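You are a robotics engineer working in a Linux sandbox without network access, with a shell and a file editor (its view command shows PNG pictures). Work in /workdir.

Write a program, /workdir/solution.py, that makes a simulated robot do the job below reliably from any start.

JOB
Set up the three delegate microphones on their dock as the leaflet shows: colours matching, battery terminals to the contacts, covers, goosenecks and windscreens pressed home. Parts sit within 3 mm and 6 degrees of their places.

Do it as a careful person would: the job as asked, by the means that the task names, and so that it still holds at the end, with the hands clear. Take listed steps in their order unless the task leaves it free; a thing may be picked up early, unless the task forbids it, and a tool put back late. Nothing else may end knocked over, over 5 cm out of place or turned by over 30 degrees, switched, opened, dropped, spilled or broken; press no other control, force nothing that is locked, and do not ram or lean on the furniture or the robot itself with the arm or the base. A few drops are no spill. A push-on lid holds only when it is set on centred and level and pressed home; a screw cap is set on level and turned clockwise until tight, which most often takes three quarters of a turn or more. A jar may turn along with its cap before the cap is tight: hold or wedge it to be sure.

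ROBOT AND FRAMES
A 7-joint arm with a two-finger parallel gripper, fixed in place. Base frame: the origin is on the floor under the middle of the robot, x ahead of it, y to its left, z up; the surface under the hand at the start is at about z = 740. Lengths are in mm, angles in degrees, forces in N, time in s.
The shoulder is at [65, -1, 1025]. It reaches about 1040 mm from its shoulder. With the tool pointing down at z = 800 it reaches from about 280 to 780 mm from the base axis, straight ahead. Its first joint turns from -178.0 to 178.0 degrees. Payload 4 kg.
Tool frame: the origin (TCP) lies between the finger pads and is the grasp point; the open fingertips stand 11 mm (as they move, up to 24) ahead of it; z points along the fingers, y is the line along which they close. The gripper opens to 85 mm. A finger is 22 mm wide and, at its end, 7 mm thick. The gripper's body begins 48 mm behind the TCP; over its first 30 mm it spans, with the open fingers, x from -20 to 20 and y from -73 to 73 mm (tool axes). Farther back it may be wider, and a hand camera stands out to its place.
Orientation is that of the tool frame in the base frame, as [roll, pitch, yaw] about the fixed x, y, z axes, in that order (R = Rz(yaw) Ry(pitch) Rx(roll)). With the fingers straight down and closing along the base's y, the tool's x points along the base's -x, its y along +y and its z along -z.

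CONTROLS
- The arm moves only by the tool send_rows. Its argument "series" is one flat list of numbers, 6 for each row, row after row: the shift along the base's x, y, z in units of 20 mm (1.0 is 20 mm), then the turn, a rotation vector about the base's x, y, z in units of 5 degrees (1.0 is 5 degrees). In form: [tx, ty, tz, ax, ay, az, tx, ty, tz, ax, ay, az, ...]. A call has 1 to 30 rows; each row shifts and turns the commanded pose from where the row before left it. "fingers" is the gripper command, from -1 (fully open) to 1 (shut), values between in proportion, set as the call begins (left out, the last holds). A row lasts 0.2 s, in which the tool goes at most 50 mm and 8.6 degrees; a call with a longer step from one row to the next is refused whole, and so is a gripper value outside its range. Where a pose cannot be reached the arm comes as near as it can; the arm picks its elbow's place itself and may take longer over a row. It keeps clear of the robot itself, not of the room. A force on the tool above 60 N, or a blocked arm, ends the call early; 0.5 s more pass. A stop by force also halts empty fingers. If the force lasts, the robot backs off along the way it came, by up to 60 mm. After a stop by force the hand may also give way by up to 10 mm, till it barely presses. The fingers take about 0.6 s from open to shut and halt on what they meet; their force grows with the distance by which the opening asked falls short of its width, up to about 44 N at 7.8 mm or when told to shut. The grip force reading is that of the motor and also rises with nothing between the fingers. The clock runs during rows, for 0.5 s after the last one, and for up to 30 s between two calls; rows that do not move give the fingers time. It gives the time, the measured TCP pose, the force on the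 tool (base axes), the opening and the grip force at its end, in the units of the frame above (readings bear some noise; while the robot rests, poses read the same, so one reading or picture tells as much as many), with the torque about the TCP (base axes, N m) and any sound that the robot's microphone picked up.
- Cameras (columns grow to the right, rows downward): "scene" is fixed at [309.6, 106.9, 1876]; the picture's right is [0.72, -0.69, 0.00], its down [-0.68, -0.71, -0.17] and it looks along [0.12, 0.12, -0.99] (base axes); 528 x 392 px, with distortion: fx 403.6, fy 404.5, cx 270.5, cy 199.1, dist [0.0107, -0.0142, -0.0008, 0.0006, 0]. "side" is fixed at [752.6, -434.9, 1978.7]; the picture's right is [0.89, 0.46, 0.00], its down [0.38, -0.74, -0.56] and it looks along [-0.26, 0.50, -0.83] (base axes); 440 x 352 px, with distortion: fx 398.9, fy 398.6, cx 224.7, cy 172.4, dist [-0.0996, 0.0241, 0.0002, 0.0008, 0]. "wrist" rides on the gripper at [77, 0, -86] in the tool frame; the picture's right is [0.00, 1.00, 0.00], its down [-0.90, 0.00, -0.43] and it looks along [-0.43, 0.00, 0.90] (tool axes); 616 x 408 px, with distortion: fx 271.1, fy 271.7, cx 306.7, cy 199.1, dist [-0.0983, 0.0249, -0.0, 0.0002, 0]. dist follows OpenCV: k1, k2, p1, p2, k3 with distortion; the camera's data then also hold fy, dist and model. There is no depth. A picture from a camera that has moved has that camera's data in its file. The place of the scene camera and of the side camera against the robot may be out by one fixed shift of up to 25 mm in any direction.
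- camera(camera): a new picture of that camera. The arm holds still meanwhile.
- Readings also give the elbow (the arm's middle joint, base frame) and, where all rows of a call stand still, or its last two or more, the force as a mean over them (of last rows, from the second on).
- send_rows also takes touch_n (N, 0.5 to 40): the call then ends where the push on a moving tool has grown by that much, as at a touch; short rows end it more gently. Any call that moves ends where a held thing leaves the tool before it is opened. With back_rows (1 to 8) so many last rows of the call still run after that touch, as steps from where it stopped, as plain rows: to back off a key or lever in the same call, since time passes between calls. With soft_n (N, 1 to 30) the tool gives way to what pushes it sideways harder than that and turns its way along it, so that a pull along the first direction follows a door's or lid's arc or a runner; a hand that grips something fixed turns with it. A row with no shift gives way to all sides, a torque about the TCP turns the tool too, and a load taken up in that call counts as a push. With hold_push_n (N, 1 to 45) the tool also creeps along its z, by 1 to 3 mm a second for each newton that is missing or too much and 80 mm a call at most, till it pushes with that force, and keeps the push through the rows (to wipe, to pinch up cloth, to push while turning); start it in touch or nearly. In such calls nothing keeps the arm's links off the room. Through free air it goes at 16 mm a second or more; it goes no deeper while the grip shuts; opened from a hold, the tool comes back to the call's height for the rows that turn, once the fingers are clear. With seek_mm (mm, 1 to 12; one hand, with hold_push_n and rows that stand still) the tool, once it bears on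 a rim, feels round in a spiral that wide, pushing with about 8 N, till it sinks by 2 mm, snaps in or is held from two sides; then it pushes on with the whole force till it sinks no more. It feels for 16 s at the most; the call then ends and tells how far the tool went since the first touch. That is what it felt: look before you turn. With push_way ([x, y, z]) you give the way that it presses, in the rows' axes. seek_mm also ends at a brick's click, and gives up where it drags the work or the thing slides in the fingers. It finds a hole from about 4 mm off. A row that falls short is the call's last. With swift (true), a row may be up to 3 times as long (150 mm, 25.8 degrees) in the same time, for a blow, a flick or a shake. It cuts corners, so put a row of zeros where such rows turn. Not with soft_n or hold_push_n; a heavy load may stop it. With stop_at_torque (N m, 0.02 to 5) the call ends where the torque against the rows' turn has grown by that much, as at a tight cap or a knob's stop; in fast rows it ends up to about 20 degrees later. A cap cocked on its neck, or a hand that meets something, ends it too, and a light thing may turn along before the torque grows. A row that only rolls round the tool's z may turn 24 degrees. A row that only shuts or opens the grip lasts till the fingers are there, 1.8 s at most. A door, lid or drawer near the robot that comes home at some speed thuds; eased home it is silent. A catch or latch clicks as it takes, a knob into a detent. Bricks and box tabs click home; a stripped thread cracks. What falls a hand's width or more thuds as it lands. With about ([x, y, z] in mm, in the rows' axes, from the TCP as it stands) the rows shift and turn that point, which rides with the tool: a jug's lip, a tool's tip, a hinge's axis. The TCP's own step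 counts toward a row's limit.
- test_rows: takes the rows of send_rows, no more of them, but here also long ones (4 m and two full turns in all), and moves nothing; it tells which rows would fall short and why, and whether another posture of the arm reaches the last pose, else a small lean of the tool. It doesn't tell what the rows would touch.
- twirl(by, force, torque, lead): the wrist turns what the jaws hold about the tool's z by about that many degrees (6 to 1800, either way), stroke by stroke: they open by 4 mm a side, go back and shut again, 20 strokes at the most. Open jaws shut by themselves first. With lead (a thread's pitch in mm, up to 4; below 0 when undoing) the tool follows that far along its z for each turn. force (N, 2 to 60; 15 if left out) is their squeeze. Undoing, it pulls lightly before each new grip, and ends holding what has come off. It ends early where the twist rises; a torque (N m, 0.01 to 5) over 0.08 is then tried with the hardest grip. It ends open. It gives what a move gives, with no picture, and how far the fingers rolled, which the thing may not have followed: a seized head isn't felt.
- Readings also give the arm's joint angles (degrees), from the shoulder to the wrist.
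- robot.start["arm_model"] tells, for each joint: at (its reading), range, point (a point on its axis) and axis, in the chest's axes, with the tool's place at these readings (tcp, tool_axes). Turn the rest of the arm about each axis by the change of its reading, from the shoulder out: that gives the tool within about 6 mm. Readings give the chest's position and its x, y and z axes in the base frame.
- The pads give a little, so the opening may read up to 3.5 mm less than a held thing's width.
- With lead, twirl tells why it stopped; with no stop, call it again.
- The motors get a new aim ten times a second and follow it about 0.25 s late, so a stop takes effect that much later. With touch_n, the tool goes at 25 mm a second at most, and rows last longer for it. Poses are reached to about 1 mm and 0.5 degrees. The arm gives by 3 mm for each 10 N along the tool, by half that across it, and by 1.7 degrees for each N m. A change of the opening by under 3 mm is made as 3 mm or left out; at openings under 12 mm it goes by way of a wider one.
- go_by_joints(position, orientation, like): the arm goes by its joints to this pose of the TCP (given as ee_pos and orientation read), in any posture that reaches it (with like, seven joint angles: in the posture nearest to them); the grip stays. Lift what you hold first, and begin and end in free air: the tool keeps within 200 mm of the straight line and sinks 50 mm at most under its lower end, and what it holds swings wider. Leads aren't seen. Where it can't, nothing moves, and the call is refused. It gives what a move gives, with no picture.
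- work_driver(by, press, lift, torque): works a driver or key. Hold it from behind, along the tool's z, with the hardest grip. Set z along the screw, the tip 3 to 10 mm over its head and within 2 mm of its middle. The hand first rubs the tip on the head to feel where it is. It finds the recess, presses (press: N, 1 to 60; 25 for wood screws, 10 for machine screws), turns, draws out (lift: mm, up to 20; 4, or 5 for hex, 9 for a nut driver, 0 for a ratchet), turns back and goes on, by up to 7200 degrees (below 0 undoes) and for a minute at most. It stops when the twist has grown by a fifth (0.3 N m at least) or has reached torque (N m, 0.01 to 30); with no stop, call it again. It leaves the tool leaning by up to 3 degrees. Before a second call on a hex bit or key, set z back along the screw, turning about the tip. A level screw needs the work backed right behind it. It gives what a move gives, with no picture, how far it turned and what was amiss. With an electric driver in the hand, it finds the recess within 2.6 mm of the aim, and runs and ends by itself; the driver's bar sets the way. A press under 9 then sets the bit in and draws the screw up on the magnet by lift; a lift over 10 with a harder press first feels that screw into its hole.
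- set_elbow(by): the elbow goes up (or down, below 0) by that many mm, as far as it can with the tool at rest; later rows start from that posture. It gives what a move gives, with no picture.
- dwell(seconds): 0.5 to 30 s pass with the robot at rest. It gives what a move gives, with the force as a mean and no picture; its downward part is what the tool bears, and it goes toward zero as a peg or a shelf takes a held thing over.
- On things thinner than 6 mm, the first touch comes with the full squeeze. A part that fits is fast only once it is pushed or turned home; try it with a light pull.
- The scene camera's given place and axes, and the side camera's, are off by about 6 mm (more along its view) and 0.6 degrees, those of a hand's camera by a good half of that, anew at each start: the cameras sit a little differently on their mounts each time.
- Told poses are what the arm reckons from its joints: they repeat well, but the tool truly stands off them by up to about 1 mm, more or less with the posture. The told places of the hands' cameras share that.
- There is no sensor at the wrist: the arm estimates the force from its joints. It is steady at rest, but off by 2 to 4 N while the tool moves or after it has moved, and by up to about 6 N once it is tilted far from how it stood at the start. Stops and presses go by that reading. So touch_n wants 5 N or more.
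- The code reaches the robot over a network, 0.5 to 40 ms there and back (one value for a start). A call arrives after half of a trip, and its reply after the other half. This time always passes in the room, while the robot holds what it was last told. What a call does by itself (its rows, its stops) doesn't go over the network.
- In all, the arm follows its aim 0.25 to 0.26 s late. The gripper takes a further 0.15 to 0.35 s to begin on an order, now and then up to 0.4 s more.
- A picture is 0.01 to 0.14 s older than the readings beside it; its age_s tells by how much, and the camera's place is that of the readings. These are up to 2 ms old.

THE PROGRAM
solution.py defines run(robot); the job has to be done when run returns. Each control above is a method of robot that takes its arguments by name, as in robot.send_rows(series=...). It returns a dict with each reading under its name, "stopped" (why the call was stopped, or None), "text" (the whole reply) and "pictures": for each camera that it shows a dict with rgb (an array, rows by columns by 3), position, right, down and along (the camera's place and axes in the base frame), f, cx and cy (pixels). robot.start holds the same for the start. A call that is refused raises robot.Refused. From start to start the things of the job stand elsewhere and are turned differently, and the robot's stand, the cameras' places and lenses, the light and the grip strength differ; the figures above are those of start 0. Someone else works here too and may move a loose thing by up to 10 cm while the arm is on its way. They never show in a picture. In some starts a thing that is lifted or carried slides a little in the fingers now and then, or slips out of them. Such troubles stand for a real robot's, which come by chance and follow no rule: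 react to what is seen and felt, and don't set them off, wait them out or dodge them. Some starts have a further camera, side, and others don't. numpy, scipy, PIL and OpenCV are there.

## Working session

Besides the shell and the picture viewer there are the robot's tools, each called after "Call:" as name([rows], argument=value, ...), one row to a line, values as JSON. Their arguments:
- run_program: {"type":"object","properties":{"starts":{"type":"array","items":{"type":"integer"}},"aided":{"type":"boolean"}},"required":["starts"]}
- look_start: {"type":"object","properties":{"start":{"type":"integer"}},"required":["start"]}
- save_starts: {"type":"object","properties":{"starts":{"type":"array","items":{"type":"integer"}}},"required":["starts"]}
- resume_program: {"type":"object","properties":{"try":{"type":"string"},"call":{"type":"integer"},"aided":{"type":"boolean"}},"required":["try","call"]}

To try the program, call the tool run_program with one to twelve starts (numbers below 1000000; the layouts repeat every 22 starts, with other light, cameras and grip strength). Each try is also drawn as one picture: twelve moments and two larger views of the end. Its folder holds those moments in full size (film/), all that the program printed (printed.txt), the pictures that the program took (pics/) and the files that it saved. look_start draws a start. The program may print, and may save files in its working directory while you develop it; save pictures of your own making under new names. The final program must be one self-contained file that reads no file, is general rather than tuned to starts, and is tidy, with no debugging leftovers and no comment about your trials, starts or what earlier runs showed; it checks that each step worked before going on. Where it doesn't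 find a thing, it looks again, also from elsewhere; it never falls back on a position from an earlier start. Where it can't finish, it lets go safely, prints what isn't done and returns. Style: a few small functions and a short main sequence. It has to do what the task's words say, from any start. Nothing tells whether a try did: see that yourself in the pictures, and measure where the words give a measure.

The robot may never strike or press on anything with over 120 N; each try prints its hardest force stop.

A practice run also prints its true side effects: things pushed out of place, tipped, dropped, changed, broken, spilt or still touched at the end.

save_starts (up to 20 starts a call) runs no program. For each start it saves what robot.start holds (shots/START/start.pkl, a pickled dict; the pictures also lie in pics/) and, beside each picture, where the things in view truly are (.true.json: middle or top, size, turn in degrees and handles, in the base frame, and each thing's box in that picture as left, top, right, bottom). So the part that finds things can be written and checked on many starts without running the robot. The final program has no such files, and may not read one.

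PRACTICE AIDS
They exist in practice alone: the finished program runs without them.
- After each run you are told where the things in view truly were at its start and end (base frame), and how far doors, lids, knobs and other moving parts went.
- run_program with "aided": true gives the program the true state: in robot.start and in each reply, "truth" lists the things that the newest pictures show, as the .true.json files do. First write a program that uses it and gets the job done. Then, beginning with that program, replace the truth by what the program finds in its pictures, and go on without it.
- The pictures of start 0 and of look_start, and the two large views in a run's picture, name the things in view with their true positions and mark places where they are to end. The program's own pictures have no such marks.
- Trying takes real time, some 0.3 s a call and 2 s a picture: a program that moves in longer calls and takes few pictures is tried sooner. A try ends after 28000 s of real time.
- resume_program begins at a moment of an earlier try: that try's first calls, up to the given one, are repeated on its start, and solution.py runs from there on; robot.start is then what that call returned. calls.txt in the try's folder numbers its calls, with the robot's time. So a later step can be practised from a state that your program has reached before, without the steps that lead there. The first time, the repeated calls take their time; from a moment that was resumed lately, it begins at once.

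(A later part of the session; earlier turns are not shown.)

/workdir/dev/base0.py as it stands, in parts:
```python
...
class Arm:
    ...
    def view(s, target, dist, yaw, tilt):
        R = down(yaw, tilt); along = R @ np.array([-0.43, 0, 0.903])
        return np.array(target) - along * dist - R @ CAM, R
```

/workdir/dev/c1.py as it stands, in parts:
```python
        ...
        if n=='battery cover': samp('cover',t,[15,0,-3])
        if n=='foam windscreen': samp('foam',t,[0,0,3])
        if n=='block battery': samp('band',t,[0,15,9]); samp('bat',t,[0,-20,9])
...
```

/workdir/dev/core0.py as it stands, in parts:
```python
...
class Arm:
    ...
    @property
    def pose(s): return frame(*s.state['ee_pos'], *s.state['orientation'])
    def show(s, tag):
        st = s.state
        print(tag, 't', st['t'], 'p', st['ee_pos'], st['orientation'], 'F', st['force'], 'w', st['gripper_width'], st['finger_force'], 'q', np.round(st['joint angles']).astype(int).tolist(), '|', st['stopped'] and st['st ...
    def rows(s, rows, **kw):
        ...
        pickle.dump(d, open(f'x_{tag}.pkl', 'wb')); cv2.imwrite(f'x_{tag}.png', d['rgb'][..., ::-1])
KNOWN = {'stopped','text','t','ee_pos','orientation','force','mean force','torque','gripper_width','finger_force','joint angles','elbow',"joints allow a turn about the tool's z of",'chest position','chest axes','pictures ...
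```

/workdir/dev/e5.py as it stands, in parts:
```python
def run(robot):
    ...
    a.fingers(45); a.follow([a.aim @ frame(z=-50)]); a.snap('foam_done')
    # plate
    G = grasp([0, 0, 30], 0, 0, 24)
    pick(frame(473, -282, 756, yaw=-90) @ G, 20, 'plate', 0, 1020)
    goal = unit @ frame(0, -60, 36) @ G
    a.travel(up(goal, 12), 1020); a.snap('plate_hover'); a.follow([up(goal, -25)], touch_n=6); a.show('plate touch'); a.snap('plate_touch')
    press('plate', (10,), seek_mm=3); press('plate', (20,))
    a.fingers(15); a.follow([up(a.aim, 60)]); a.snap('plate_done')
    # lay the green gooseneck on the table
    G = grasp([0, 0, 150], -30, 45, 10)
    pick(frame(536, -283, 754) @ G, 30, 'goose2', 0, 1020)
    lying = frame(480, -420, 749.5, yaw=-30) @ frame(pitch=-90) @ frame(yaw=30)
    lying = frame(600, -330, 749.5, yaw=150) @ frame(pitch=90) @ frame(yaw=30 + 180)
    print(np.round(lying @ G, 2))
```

View /workdir/v/a.png

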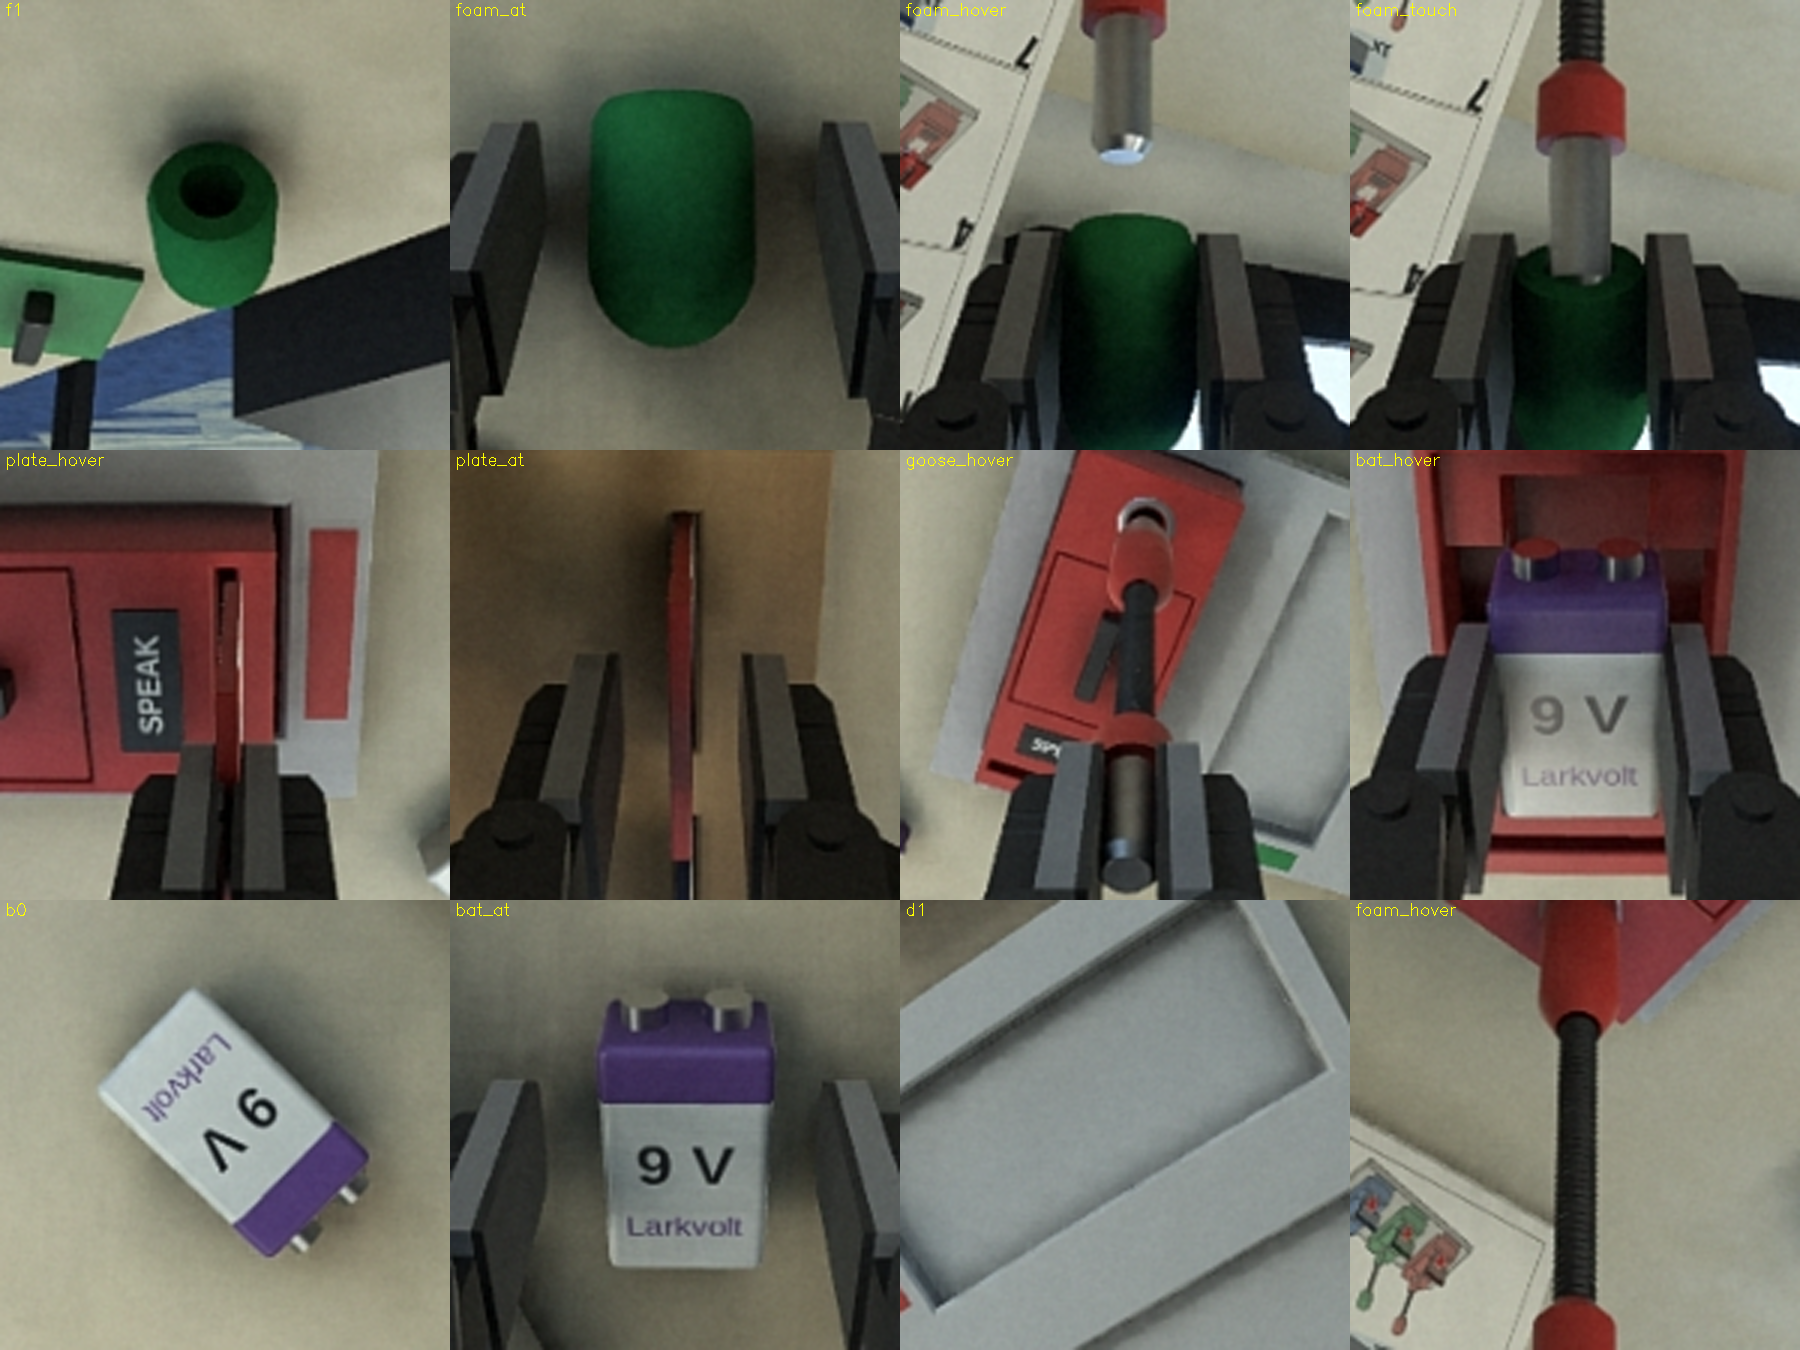

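```bash
mkdir -p /workdir/src && cd /workdir && cat > src/a_geom.py <<'EOF'
"""Sets up three delegate microphones on their dock, guided by the wrist camera.

Every part has a model made of painted convex pieces. The models are fitted to the edges in the
pictures, on the table as well as in the hand, and they also serve to plan grasps and paths.
Lengths are in mm, angles in degrees, forces in N; poses are 4 x 4 matrices in the base frame.
"""
import itertools
from collections import namedtuple

import cv2
import numpy as np
from numpy.linalg import inv, norm
from scipy.spatial import ConvexHull
from scipy.spatial.transform import Rotation

TABLE = 740.0
COLOURS = ('red', 'green', 'blue')


class Trouble(Exception):
    """A step did not go as planned."""


# ---------------------------------------------------------------- poses

def motion(vector):
    """The pose given by a shift and a rotation vector."""
    pose = np.eye(4)
    pose[:3, :3] = cv2.Rodrigues(np.radians(np.array(vector[3:], float)))[0]
    pose[:3, 3] = vector[:3]
    return pose


def frame(x=0, y=0, z=0, roll=0, pitch=0, yaw=0):
    return motion([x, y, z, 0, 0, yaw]) @ motion([0, 0, 0, 0, pitch, 0]) @ motion([0, 0, 0, roll, 0, 0])


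def apply(pose, points):
    return np.asarray(points, float) @ pose[:3, :3].T + pose[:3, 3]


def step_between(start, end):
    """Shift and rotation vector, in base axes, that lead from one pose to another."""
    turn = Rotation.from_matrix(end[:3, :3] @ start[:3, :3].T).as_rotvec(degrees=True)
    return np.r_[end[:3, 3] - start[:3, 3], turn]


def stepped(pose, step):
    """The pose after a shift and a turn about its own origin, both in base axes."""
    result = motion(step)
    result[:3, :3] = result[:3, :3] @ pose[:3, :3]
    result[:3, 3] += pose[:3, 3]
    return result


def raised(pose, height):
    return frame(z=height) @ pose


def heading(vector):
    return np.degrees(np.arctan2(vector[1], vector[0]))


def angle(a, b):
    return np.degrees(np.arccos(np.clip(np.dot(a, b) / (norm(a) * norm(b)), -1, 1)))
EOF
cat > src/b_models.py <<'EOF'


# ---------------------------------------------------------------- models

HUES = {'red': 3, 'green': 205, 'blue': 125, 'purple': 69, 'wood': -54}
PAINTS = list(HUES) + ['pale', 'dark', 'plain']


def block(width, length, bottom, top, x=0, y=0):
    return np.array(list(itertools.product((x - width / 2, x + width / 2),
                                           (y - length / 2, y + length / 2), (bottom, top))), float)


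def patch(width, length, height, x=0, y=0):
    return block(width, length, height - 0.05, height, x, y)


def turned(*rings, y=0):
    """A body of revolution about the z axis, from (radius, height) pairs."""
    around = np.linspace(0, 2 * np.pi, 28, endpoint=False)
    return np.array([(r * np.cos(a), y + r * np.sin(a), z) for r, z in rings for a in around])


def rounded(corners, radius):
    """A block with its edges rounded off."""
    ways = np.array([w for w in itertools.product((-1, 0, 1), repeat=3) if any(w)], float)
    inner = corners - radius * np.sign(corners - corners.mean(0))
    return (inner[:, None] + radius * ways / norm(ways, axis=1)[:, None]).reshape(-1, 3)


def edge_samples(hull):
    """Points along the edges of a convex hull: point, direction and the normals of both faces."""
    spacing = max(1.2, np.ptp(hull.points, axis=0).max() / 30)
    normals, samples = hull.equations[:, :3], []
    for face, others in enumerate(hull.neighbors):
        for corner, other in enumerate(others):
            if other > face and normals[face] @ normals[other] < 0.9999:
                a, b = hull.points[np.delete(hull.simplices[face], corner)]
                count = int(norm(b - a) / spacing + 0.85)
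                samples += [(a + (b - a) * (i + 0.5) / count, (b - a) / norm(b - a), normals[face], normals[other])
                            for i in range(count)]
    return np.array(samples)


class Shape:
    """Convex pieces, each given as (corner points, paint)."""

    def __init__(self, pieces):
        hulls = [ConvexHull(points) for points, _ in pieces]
        edges = [edge_samples(hull) for hull in hulls]
        self.edges = np.concatenate(edges)
        self.paints = np.repeat([PAINTS.index(paint) for _, paint in pieces], [len(e) for e in edges])
        self.solids = [np.unique(hull.equations.round(4), axis=0) for hull in hulls
                       if np.ptp(hull.points, axis=0).min() > 1]
        self.pieces = [hull.points[hull.vertices] for hull in hulls]
        corners = np.concatenate(self.pieces)
        self.centre, self.half = (corners.max(0) + corners.min(0)) / 2, np.ptp(corners, axis=0) / 2
        self.mark = self.pieces[0].mean(0)
        self.paint = PAINTS.index(pieces[0][1])
        self.mark_size = np.sort(np.ptp(self.pieces[0], axis=0))[1]


BAYS = {'red': -95, 'green': 0, 'blue': 95}


def dock_pieces(_):
    return ([(patch(50, 11, 23.4, x, -78.5), colour) for colour, x in BAYS.items()]
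            + [(block(290, 175, 0, 23), 'pale')]
            + [(patch(60.8, 142.8, 22.8, x, 4.5), 'plain') for x in BAYS.values()])


def rack_pieces(_):
    return [(block(210, 120, 0, 30), 'wood')]


def leaflet_pieces(_):
    slope = frame(roll=60, z=5)
    return [(apply(slope, points), paint) for points, paint in (
        (patch(24, 66, 0.1, 104, 45), 'red'), (patch(24, 66, 0.1, 144, 45), 'green'),
        (patch(24, 66, 0.1, 183, 45), 'blue'), (block(420, 297, -2, 0, 0, 148.5), 'pale'))]


def unit_pieces(colour):
    return [(block(58, 140, 0, 36), colour), (patch(52, 62.8, 36.1, 0, 2), 'plain'),
            (block(34, 14, 36, 37, 0, -43.5), 'dark'), (patch(51, 4.8, 36.1, 0, -60), 'plain'),
            (turned((9.8, 36.2), (9.8, 36.3), y=52), 'pale'), (turned((6.7, 36.2), (6.7, 36.3), y=52), 'plain')]


def battery_pieces(_):
    return [(rounded(block(26.5, 9, 0, 17.5, 0, 15.5), 1.5), 'purple'),
            (rounded(block(26.5, 36, 0, 17.5, 0, -6), 1.5), 'pale')]


def cover_pieces(colour):
    return [(block(50, 61, 0, 3.5), colour), (rounded(block(8, 34, 3, 14), 1), 'dark')]


def gooseneck_pieces(colour):
    return [(turned((9, 23), (9, 48), (5.5, 56)), colour), (turned((6, 0), (6, 23)), 'plain'),
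            (turned((3.8, 56), (3.8, 126)), 'dark'), (turned((4.2, 126), (7.5, 130), (7.5, 140)), colour),
            (turned((5, 140), (5, 163), (3.8, 165)), 'plain')]


def windscreen_pieces(colour):
    dome = [(13 * np.cos(a), 24 + 13 * np.sin(a)) for a in np.radians([0, 18, 36, 54, 72, 86])]
    return [(turned((11, 0), (13, 3), *dome), colour)]


def plate_pieces(colour):
    return [(block(48, 3, 36, 44), colour), (block(48, 3, 0, 36), 'plain')]


def finger_reach(opening):
    """How far the fingertips stand ahead of the TCP."""
    return np.interp(opening, [0, 8, 26, 43, 64, 85], [23.9, 24.5, 24.0, 22.3, 17.9, 11.2])


def hand_solids(opening):
    """The fingers and the palm in the tool frame, a little oversize, as they hide things from the camera."""
    tip, gap = finger_reach(opening), opening / 2
    outlines = [[(12, gap - 1, tip + 1), (12, gap + 8, tip + 1), (12, gap - 1, tip - 55), (12, gap + 8, tip - 55)],
                [(14, gap + 6, tip - 15), (14, gap + 14, tip - 17), (14, gap + 28, tip - 55), (14, gap + 2, tip - 55)],
                [(20, gap - 2, tip - 42), (20, gap + 22, tip - 40), (20, 66, -75), (20, 6, -80)]]
    pieces = [[(side * x, finger * y, z) for x, y, z in outline for side in (-1, 1)]
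              for outline in outlines for finger in (-1, 1)]
    return [ConvexHull(points).equations for points in pieces + [block(62, 76, -130, -62)]]


class Thing:
    """A thing of the job, with its latest known pose."""
    MODELS = {'dock': dock_pieces, 'rack': rack_pieces, 'leaflet': leaflet_pieces, 'unit': unit_pieces,
              'battery': battery_pieces, 'cover': cover_pieces, 'gooseneck': gooseneck_pieces,
              'windscreen': windscreen_pieces, 'plate': plate_pieces}

    def __init__(self, kind, colour=None):
        self.kind, self.colour = kind, colour
        self.shape = Shape(self.MODELS[kind](colour))
        self.pose = None

    def __str__(self):
        return f'{self.kind} ({self.colour})' if self.colour else self.kind

    @property
    def centre(self):
        return apply(self.pose, self.shape.centre)
EOF
cat > src/c_vision.py <<'EOF'


# ---------------------------------------------------------------- pictures

def paint_maps(rgb):
    """How much each pixel looks like each of PAINTS, from 0 to 1."""
    smooth = cv2.GaussianBlur(rgb, (0, 0), 0.7)
    level = np.log(smooth + 10)
    a, b = level[..., 0] - level[..., 1] + 0.03, level[..., 2] - level[..., 1] + 0.05
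    maps = []
    for hue in np.radians(list(HUES.values())):
        along, across = a * np.cos(hue) + b * np.sin(hue), np.abs(b * np.cos(hue) - a * np.sin(hue))
        maps.append(np.clip((along - 1.2 * across - 0.12) / 0.16, 0, 1))
    grey = np.clip((0.4 - np.hypot(a, b)) / 0.2, 0, 1)
    dark = np.clip((100 - smooth.max(2)) / 50, 0, 1)
    maps += [grey * (1 - dark) * np.clip((b + 0.12) / 0.2, 0, 1), grey * dark, 0 * dark]
    return np.dstack(maps).astype(np.float32)


class View:
    """A wrist picture. `mount` corrects the told place of the camera; it is shared by all views."""
    mount = np.eye(4)

    def __init__(self, picture, tool, opening):
        left, _, right = np.linalg.svd(np.array([picture['right'], picture['down'], picture['along']]).T)
        self.told = frame(*picture['position'])
        self.told[:3, :3] = left @ right
        self.tool, self.hand = tool, hand_solids(opening)
        self.focal = np.array([picture['f'], picture.get('fy', picture['f'])])
        self.middle = np.array([picture['cx'], picture['cy']])
        self.lens = np.array(picture.get('dist', [0] * 5), float)
        self.rgb = cv2.GaussianBlur(np.float32(picture['rgb']), (0, 0), 0.5)
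        self.maps = paint_maps(np.float32(picture['rgb']))
        self.size = np.array(self.rgb.shape[1::-1])

    @property
    def camera(self):
        return self.told @ View.mount

    def pixels(self, points):
        """Where points of the camera frame show; those far out of view come out far off the picture."""
        flat = np.clip(points[..., :2] / np.maximum(points[..., 2:], 1e-3), -3, 3)
        (k1, k2), skew = self.lens[:2], self.lens[3:1:-1]
        r2 = np.sum(flat ** 2, -1, keepdims=True)
        flat = flat * (1 + k1 * r2 + k2 * r2 ** 2 + 2 * (flat @ skew)[..., None]) + r2 * skew
        return flat * self.focal + self.middle

    def project(self, points):
        return self.pixels(apply(inv(self.camera), points))

    def on_level(self, pixels, height):
        """The points at a given height that show at these pixels."""
        flat = ((np.array(pixels, float) - self.middle) / self.focal).reshape(-1, 1, 2)
        flat = cv2.undistortPoints(flat, np.eye(3), self.lens)[:, 0]
        rays = np.c_[flat, np.ones(len(flat))] @ self.camera[:3, :3].T
        eye = self.camera[:3, 3]
        return eye + rays * (height - eye[2]) / np.minimum(rays[:, 2:], -0.05)

    def contains(self, pixels, border=3):
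        return np.all((pixels >= border) & (pixels < self.size - border), -1)

    def paint_at(self, pixels, paints):
        cells = np.clip(np.rint(pixels).astype(int), 0, self.size - 1)
        return self.maps[cells[..., 1], cells[..., 0], paints]

    def hidden(self, points, things):
        """Which points the hand or any of the things keeps from the camera."""
        eye = self.camera[:3, 3]
        result = blocked(eye, points, self.tool, self.hand)
        for thing in things:
            result |= blocked(eye, points, thing.pose, thing.shape.solids)
        return result


def blocked(eye, points, pose, solids):
    """Which of the lines from the eye to the points pass through one of the convex solids."""
    to_local = inv(pose)
    eye, points = apply(to_local, eye), apply(to_local, points)
    result = np.zeros(len(points), bool)
    for planes in solids:
        start, rate = planes[:, :3] @ eye + planes[:, 3] + 0.4, (points - eye) @ planes[:, :3].T + 1e-9
        crossing = -start / rate
        result |= np.where(rate < 0, crossing, 0).max(1) < np.where(rate > 0, crossing, 1).min(1).clip(max=1)
    return result


Outline = namedtuple('Outline', 'points pixels normals paints')


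def outline(shape, view, sight, others=None):
    """The edges of a shape as seen at `sight`, its pose in the camera frame; normals point outward.

    With `others`, what they, the hand or the shape itself hide is left out and creases are added.
    """
    eye = inv(sight)[:3, 3]
    points, ways, face1, face2 = shape.edges.transpose(1, 0, 2)
    front1, front2 = (np.sum(face * (eye - points), 1) > 0 for face in (face1, face2))
    rim = front1 != front2
    keep = rim.copy()
    if others is not None:
        keep |= front1 & front2 & (np.sum(face1 * face2, 1) < 0.3)
        keep[keep] = view.contains(view.pixels(apply(sight, points[keep])))
        keep[keep] = ~blocked(eye, points[keep], np.eye(4), shape.solids)
        keep[keep] = ~view.hidden(apply(view.camera @ sight, points[keep]), others)
    points = points[keep]
    pixels = view.pixels(apply(sight, points))
    along = view.pixels(apply(sight, points + 0.1 * ways[keep])) - pixels
    normals = along[:, ::-1] * [1, -1] / (norm(along, axis=1)[:, None] + 1e-9)
    outward = view.pixels(apply(sight, points + 0.1 * (face1 + face2)[keep])) - pixels
    normals *= np.sign(np.sum(normals * outward, 1))[:, None]
    return Outline(points, pixels, normals, np.where(rim, shape.paints, PAINTS.index('plain'))[keep])


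def contrast(view, line, margin, shifts=np.zeros((1, 2))):
    """How well the paints lie inside an outline and not outside it, for each shift of the outline."""
    pixels = line.pixels + shifts[:, None]
    drop = (view.paint_at(pixels - margin * line.normals, line.paints)
            - view.paint_at(pixels + margin * line.normals, line.paints)) * view.contains(pixels)
    paints = set(line.paints) - {PAINTS.index('plain')}
    return sum(drop[:, line.paints == paint].mean(1) for paint in paints) / max(len(paints), 1) + 0 * shifts[:, 0]


def nearest_edges(view, line, reach):
    """For each outline point, the likeliest edge along its normal: pixel and confidence."""
    offsets = np.arange(-reach - 2, reach + 2.1, 0.5)
    spots = np.float32(line.pixels[:, None] + offsets[:, None] * line.normals[:, None])
    side = np.float32(line.normals[:, None, ::-1] * [1, -1])
    colours = sum(cv2.remap(view.rgb, spots + k * side, None, cv2.INTER_CUBIC) for k in (-1, 0, 1)) / 3
    slope = norm(colours[:, 4:] - colours[:, :-4], axis=2)[:, 1:-1]
    paint = view.paint_at(spots, line.paints[:, None])
    drop = (paint[:, :-8] - paint[:, 8:]).clip(0, 1)
    before, here, after, offsets = slope[:, :-2], slope[:, 1:-1], slope[:, 2:], offsets[4:-4]
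    trust = np.tanh(here / 30) * (0.4 + 0.6 * drop) * ((here >= before) & (here >= after) & (here > 7))
    best = np.arange(len(spots)), np.argmax(trust * np.exp(-(offsets / reach) ** 2), 1)
    fine = 0.25 * (before - after)[best] / np.minimum((before - 2 * here + after)[best], -1e-6)
    return line.pixels + (offsets[best[1]] + fine.clip(-0.5, 0.5))[:, None] * line.normals, trust[best]


def adjust(shape, views, sight, spread, others, reaches):
    """Find the numbers x for which the shape at sight(x, i) lies on the edges of each view i.

    `spread` tells how far each number may be from zero. Also gives the share of the outline that fits.
    """
    x, spread, support = np.zeros(len(spread)), np.array(spread, float), 0.0
    for reach in reaches:
        lines = [(i, outline(shape, view, sight(x, i), others)) for i, view in enumerate(views)]
        matches = [(i, line, *nearest_edges(views[i], line, reach)) for i, line in lines if len(line.points)]
        if not matches:
            return x, 0.0

        def misses(x):
            return np.concatenate([np.sum((views[i].pixels(apply(sight(x, i), line.points)) - edges) * line.normals, 1)
                                   for i, line, edges, _ in matches])

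        trust = np.concatenate([match[3] for match in matches])
        miss = misses(x)
        slopes = np.array([(misses(x + nudge) - miss) / 0.01 for nudge in 0.01 * np.eye(len(x))]).T
        change = np.zeros(len(x))
        for _ in range(4):
            weights = trust / (1 + ((miss + slopes @ change) / (0.35 * reach)) ** 2) ** 2 * (1.5 / reach) ** 2
            change = -np.linalg.solve(slopes.T @ (slopes * weights[:, None]) + np.diag(spread ** -2),
                                      slopes.T @ (weights * miss) + x / spread ** 2)
        x = x + change
        support = np.mean((trust > 0.12) & (np.abs(miss + slopes @ change) < 0.7))
    return x, support


def fit(thing, views, pose, spread, others, axes=None, reaches=(8, 5, 3, 2, 1.5, 1.5)):
    """The pose near `pose` that suits the views best, and its support.

    `spread` holds the likely shifts and turns about `axes`, by default the base axes at the thing's centre.
    """
    axes = frame(*apply(pose, thing.shape.centre)) if axes is None else axes
    local, cameras = inv(axes) @ pose, [inv(view.camera) @ axes for view in views]
    x, support = adjust(thing.shape, views, lambda x, i: cameras[i] @ motion(x) @ local, spread, others, reaches)
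    return axes @ motion(x) @ local, support
EOF
cat > dev/off.py <<'EOF'
# offline helpers: load the program's parts and saved pictures
import glob,pickle,sys,time
exec(''.join(open(f).read() for f in sorted(glob.glob('/workdir/src/*.py'))))
def load(path):
    d=pickle.load(open(path,'rb')); st=d['st']
    v=View(d,frame(*st['ee_pos'],*st['orientation']),st['gripper_width']); v.raw=d['rgb']; v.st=st; return v
def L(run,name): return load(glob.glob(f'/workdir/runs/{run}/x_{name}.pkl')[0])
def draw(v,items,others=(),sc=3,crop=None,hand=False,text=''):
    im=cv2.resize(v.raw[...,::-1],None,fx=sc,fy=sc,interpolation=cv2.INTER_CUBIC)
    allp=[]
    for th,pose in items:
        line=outline(th.shape,v,inv(v.camera)@pose,[o for o in others if o is not th])
        for p,pa in zip(line.pixels,line.paints):
            q=np.round((p+.5)*sc-.5).astype(int); cv2.circle(im,(int(q[0]),int(q[1])),1 if sc>2 else 0,(0,255,255) if pa<7 else (255,255,0),-1)
        allp.append(line.pixels)
    if hand:
        g=np.mgrid[0:v.size[1]:1,0:v.size[0]:1][::-1].reshape(2,-1).T
        flat=cv2.undistortPoints(((g-v.middle)/v.focal).reshape(-1,1,2),np.eye(3),v.lens)[:,0]
        P=apply(v.camera,np.c_[flat,np.ones(len(flat))]*400)
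        m=v.hidden(P,[]).reshape(v.size[1],v.size[0]).astype('u1')
        cs,_=cv2.findContours(cv2.resize(m,None,fx=sc,fy=sc,interpolation=0),cv2.RETR_LIST,cv2.CHAIN_APPROX_NONE); cv2.drawContours(im,cs,-1,(0,0,255),1)
    if crop:
        p=np.concatenate(allp); c=((p.min(0)+p.max(0))/2 if len(p) else v.middle)*sc; c=np.clip(c,crop/2,np.array(im.shape[1::-1])-crop/2).astype(int)
        im=im[c[1]-crop//2:c[1]+crop//2,c[0]-crop//2:c[0]+crop//2].copy()
    cv2.putText(im,text,(4,14),0,.5,(255,255,255),3); cv2.putText(im,text,(4,14),0,.5,(0,0,0),1)
    return im
def sheet(ims,cols,out='a'):
    h=max(i.shape[0] for i in ims); w=max(i.shape[1] for i in ims)
    ims=[cv2.copyMakeBorder(i,0,h-i.shape[0],0,w-i.shape[1],0) for i in ims]
    while len(ims)%cols: ims.append(np.zeros_like(ims[0]))
    cv2.imwrite(f'/workdir/v/{out}.png',np.vstack([np.hstack(ims[i:i+cols]) for i in range(0,len(ims),cols)]))
def six(T): return np.round(np.r_[T[:3,3],Rotation.from_matrix(T[:3,:3]).as_euler('xyz',degrees=True)],2)
np.set_printoptions(suppress=True,linewidth=200,precision=2)
EOF
ls runs/006_start2; cat > dev/t1.py <<'EOF'
exec(open('dev/off.py').read())
View.mount=motion([4.05,0.11,-3.53,-0.05,-0.59,0.08])
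ims=[draw(L('010_start2',n),[],sc=1,hand=True,text=n) for n in ['unit_pre','unit_hover','bat_at','bat_held','cover_hover','plate_hover']]
sheet(ims,3)
EOF
python3 dev/t1.py
```

```text
calls.txt
film
film.png
pics
printed.txt
solution.py
x_f0.pkl
x_f0.png
x_f13.pkl
x_f13.png
x_f17.pkl
x_f17.png
x_f25.pkl
x_f25.png
x_f26.pkl
x_f26.png
x_f34.pkl
x_f34.png
x_f4.pkl
x_f4.png
x_f42.pkl
x_f42.png
x_f43.pkl
x_f43.png
x_f51.pkl
x_f51.png
x_f60.pkl
x_f60.png
x_f68.pkl
x_f68.png
x_f77.pkl
x_f77.png
x_f8.pkl
x_f8.png
x_f85.pkl
x_f85.pngTraceback (most recent call last):
  File "/workdir/dev/t1.py", line 3, in <module>
    ims=[draw(L('010_start2',n),[],sc=1,hand=True,text=n) for n in ['unit_pre','unit_hover','bat_at','bat_held','cover_hover','plate_hover']]
              ~^^^^^^^^^^^^^^^^
  File "<string>", line 7, in L
  File "<string>", line 6, in load
KeyError: 'ee_pos'
```

View /workdir/v/a.png

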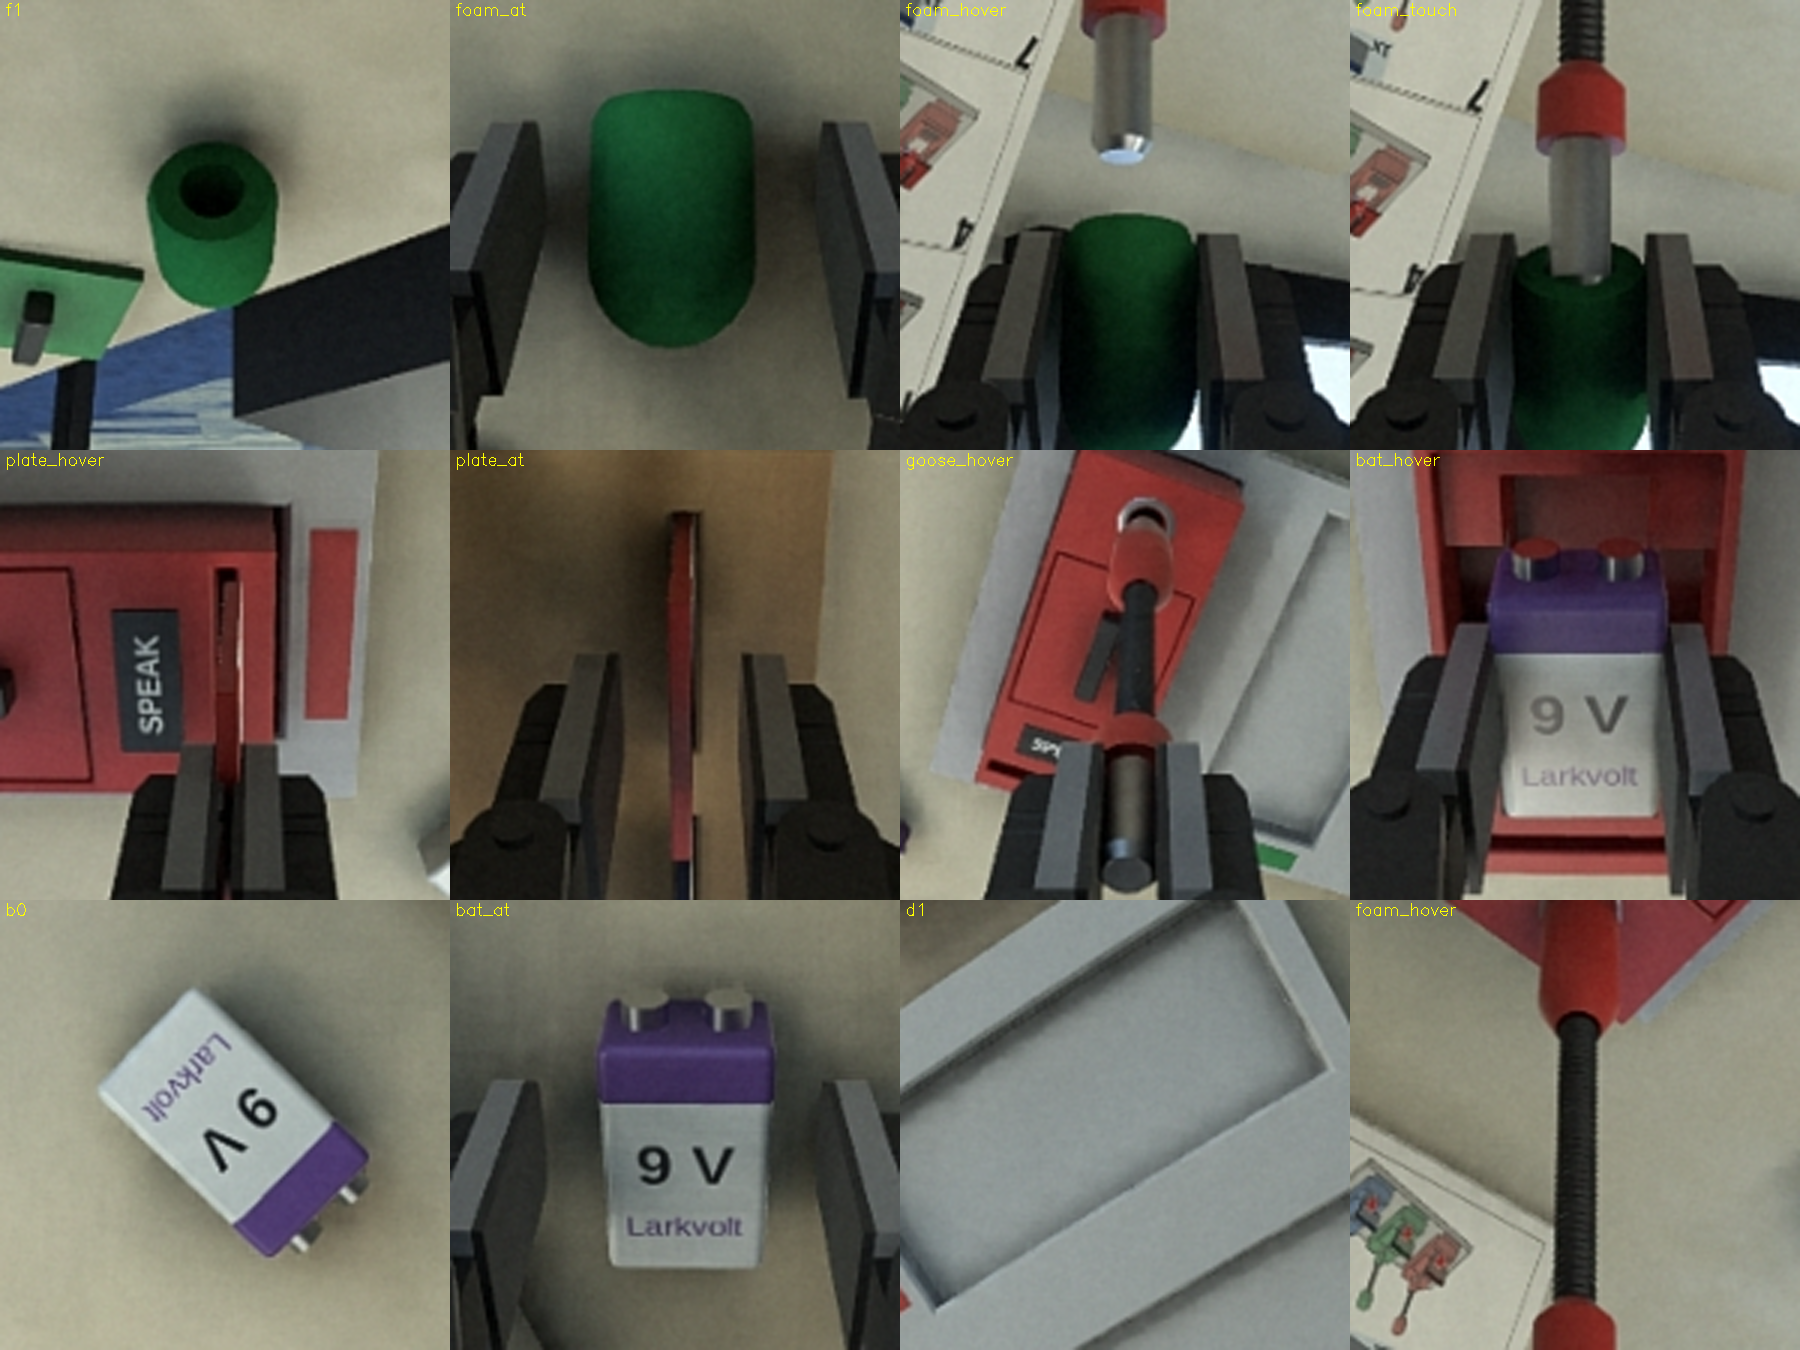

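```bash
cd /workdir && rm v/a.png; python3 -c "
import pickle,numpy as np
d=pickle.load(open('runs/010_start2/x_unit_pre.pkl','rb')); print({k:(v if k!='rgb' else 0) for k,v in d.items()})
for s in (0,1,2,5):
    d=pickle.load(open(f'shots/{s}/start.pkl','rb')); w=d['pictures']['wrist']
    from scipy.spatial.transform import Rotation as R
    M=R.from_euler('xyz',d['orientation'],degrees=True).as_matrix()
    print(M.T@(np.array(w['position'])-d['ee_pos']),M.T@w['along'],M.T@w['right'],w['f'],w['cx'],w['cy'],w['rgb'].shape,w['dist'])
"
```

```text
{'position': array([460.6, 266.1, 919. ]), 'right': array([ 0.0159,  0.9999, -0.0019]), 'down': array([ 0.9037, -0.0136,  0.4279]), 'along': array([ 0.4279, -0.0085, -0.9039]), 'f': 271.1, 'cx': 306.7, 'cy': 199.1, 'fy': 271.7, 'dist': array([-0.0983,  0.0249, -0.    ,  0.0002,  0.    ]), 'model': 'radial', 'age_s': 0.124, 'rgb': 0, 'st': {'stopped': None, 'text': 'taken', 'taken': ''}}
[ 76.60040693   0.16630739 -86.5       ] [-4.30501439e-01 -4.48634311e-04  9.02600000e-01] [-1.54668740e-04  1.00000179e+00  4.00000000e-04] 271.1 306.7 199.1 (408, 616, 3) [-0.0983  0.0249 -0.      0.0002  0.    ]
[ 77.25085347  -0.15073581 -86.36517189] [-4.31175377e-01 -3.25276627e-04  9.02250774e-01] [-5.03315362e-04  1.00000179e+00  1.53793184e-04] 271.1 306.7 199.1 (408, 616, 3) [-0.0983  0.0249 -0.      0.0002  0.    ]
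[ 76.64821399  -0.1        -87.03390886] [-4.31626276e-01 -4.00000000e-04  9.02054703e-01] [9.01743958e-04 1.00000000e+00 9.98427681e-04] 271.1 306.7 199.1 (408, 616, 3) [-0.0983  0.0249 -0.      0.0002  0.    ]
[ 77.19988242   0.13473935 -86.7       ] [-0.43090249  0.00104794  0.9024    ] [ 2.54668588e-04  1.00000197e+00 -1.20000000e-03] 271.1 306.7 199.1 (408, 616, 3) [-0.0983  0.0249 -0.      0.0002  0.    ]
```

```bash
cd /workdir && python3 - <<'EOF'
s=open('dev/off.py').read()
s=s.replace('''def load(path):
    d=pickle.load(open(path,'rb')); st=d['st']
    v=View(d,frame(*st['ee_pos'],*st['orientation']),st['gripper_width']); v.raw=d['rgb']; v.st=st; return v
def L(run,name): return load(glob.glob(f'/workdir/runs/{run}/x_{name}.pkl')[0])''','''MT=np.eye(4); MT[:3,:3]=np.array([[0,1,0],[-.9023,0,-.4311],[-.4311,0,.9023]]).T; MT[:3,3]=[76.9,0,-86.7]
def load(path,w=85):
    d=pickle.load(open(path,'rb')); st=d['st']
    v=View(d,None,st.get('gripper_width',w)); v.tool=frame(*st['ee_pos'],*st['orientation']) if 'ee_pos' in st else v.told@inv(MT); v.raw=d['rgb']; v.st=st; return v
def L(run,name,w=85): return load(glob.glob(f'/workdir/runs/{run}/x_{name}.pkl')[0],w)''')
open('dev/off.py','w').write(s)
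EOF
cat > dev/t1.py <<'EOF'
exec(open('dev/off.py').read())
View.mount=motion([4.05,0.11,-3.53,-0.05,-0.59,0.08])
ims=[draw(L('010_start2',n,w),[],sc=1,hand=True,text=n) for n,w in [('unit_pre',78.5),('unit_hover',58),('bat_at',45.5),('bat_held',26.5),('cover_hover',8.1),('plate_hover',2.9)]]
sheet(ims,3)
EOF
python3 dev/t1.py
```

```text
(no output)
```

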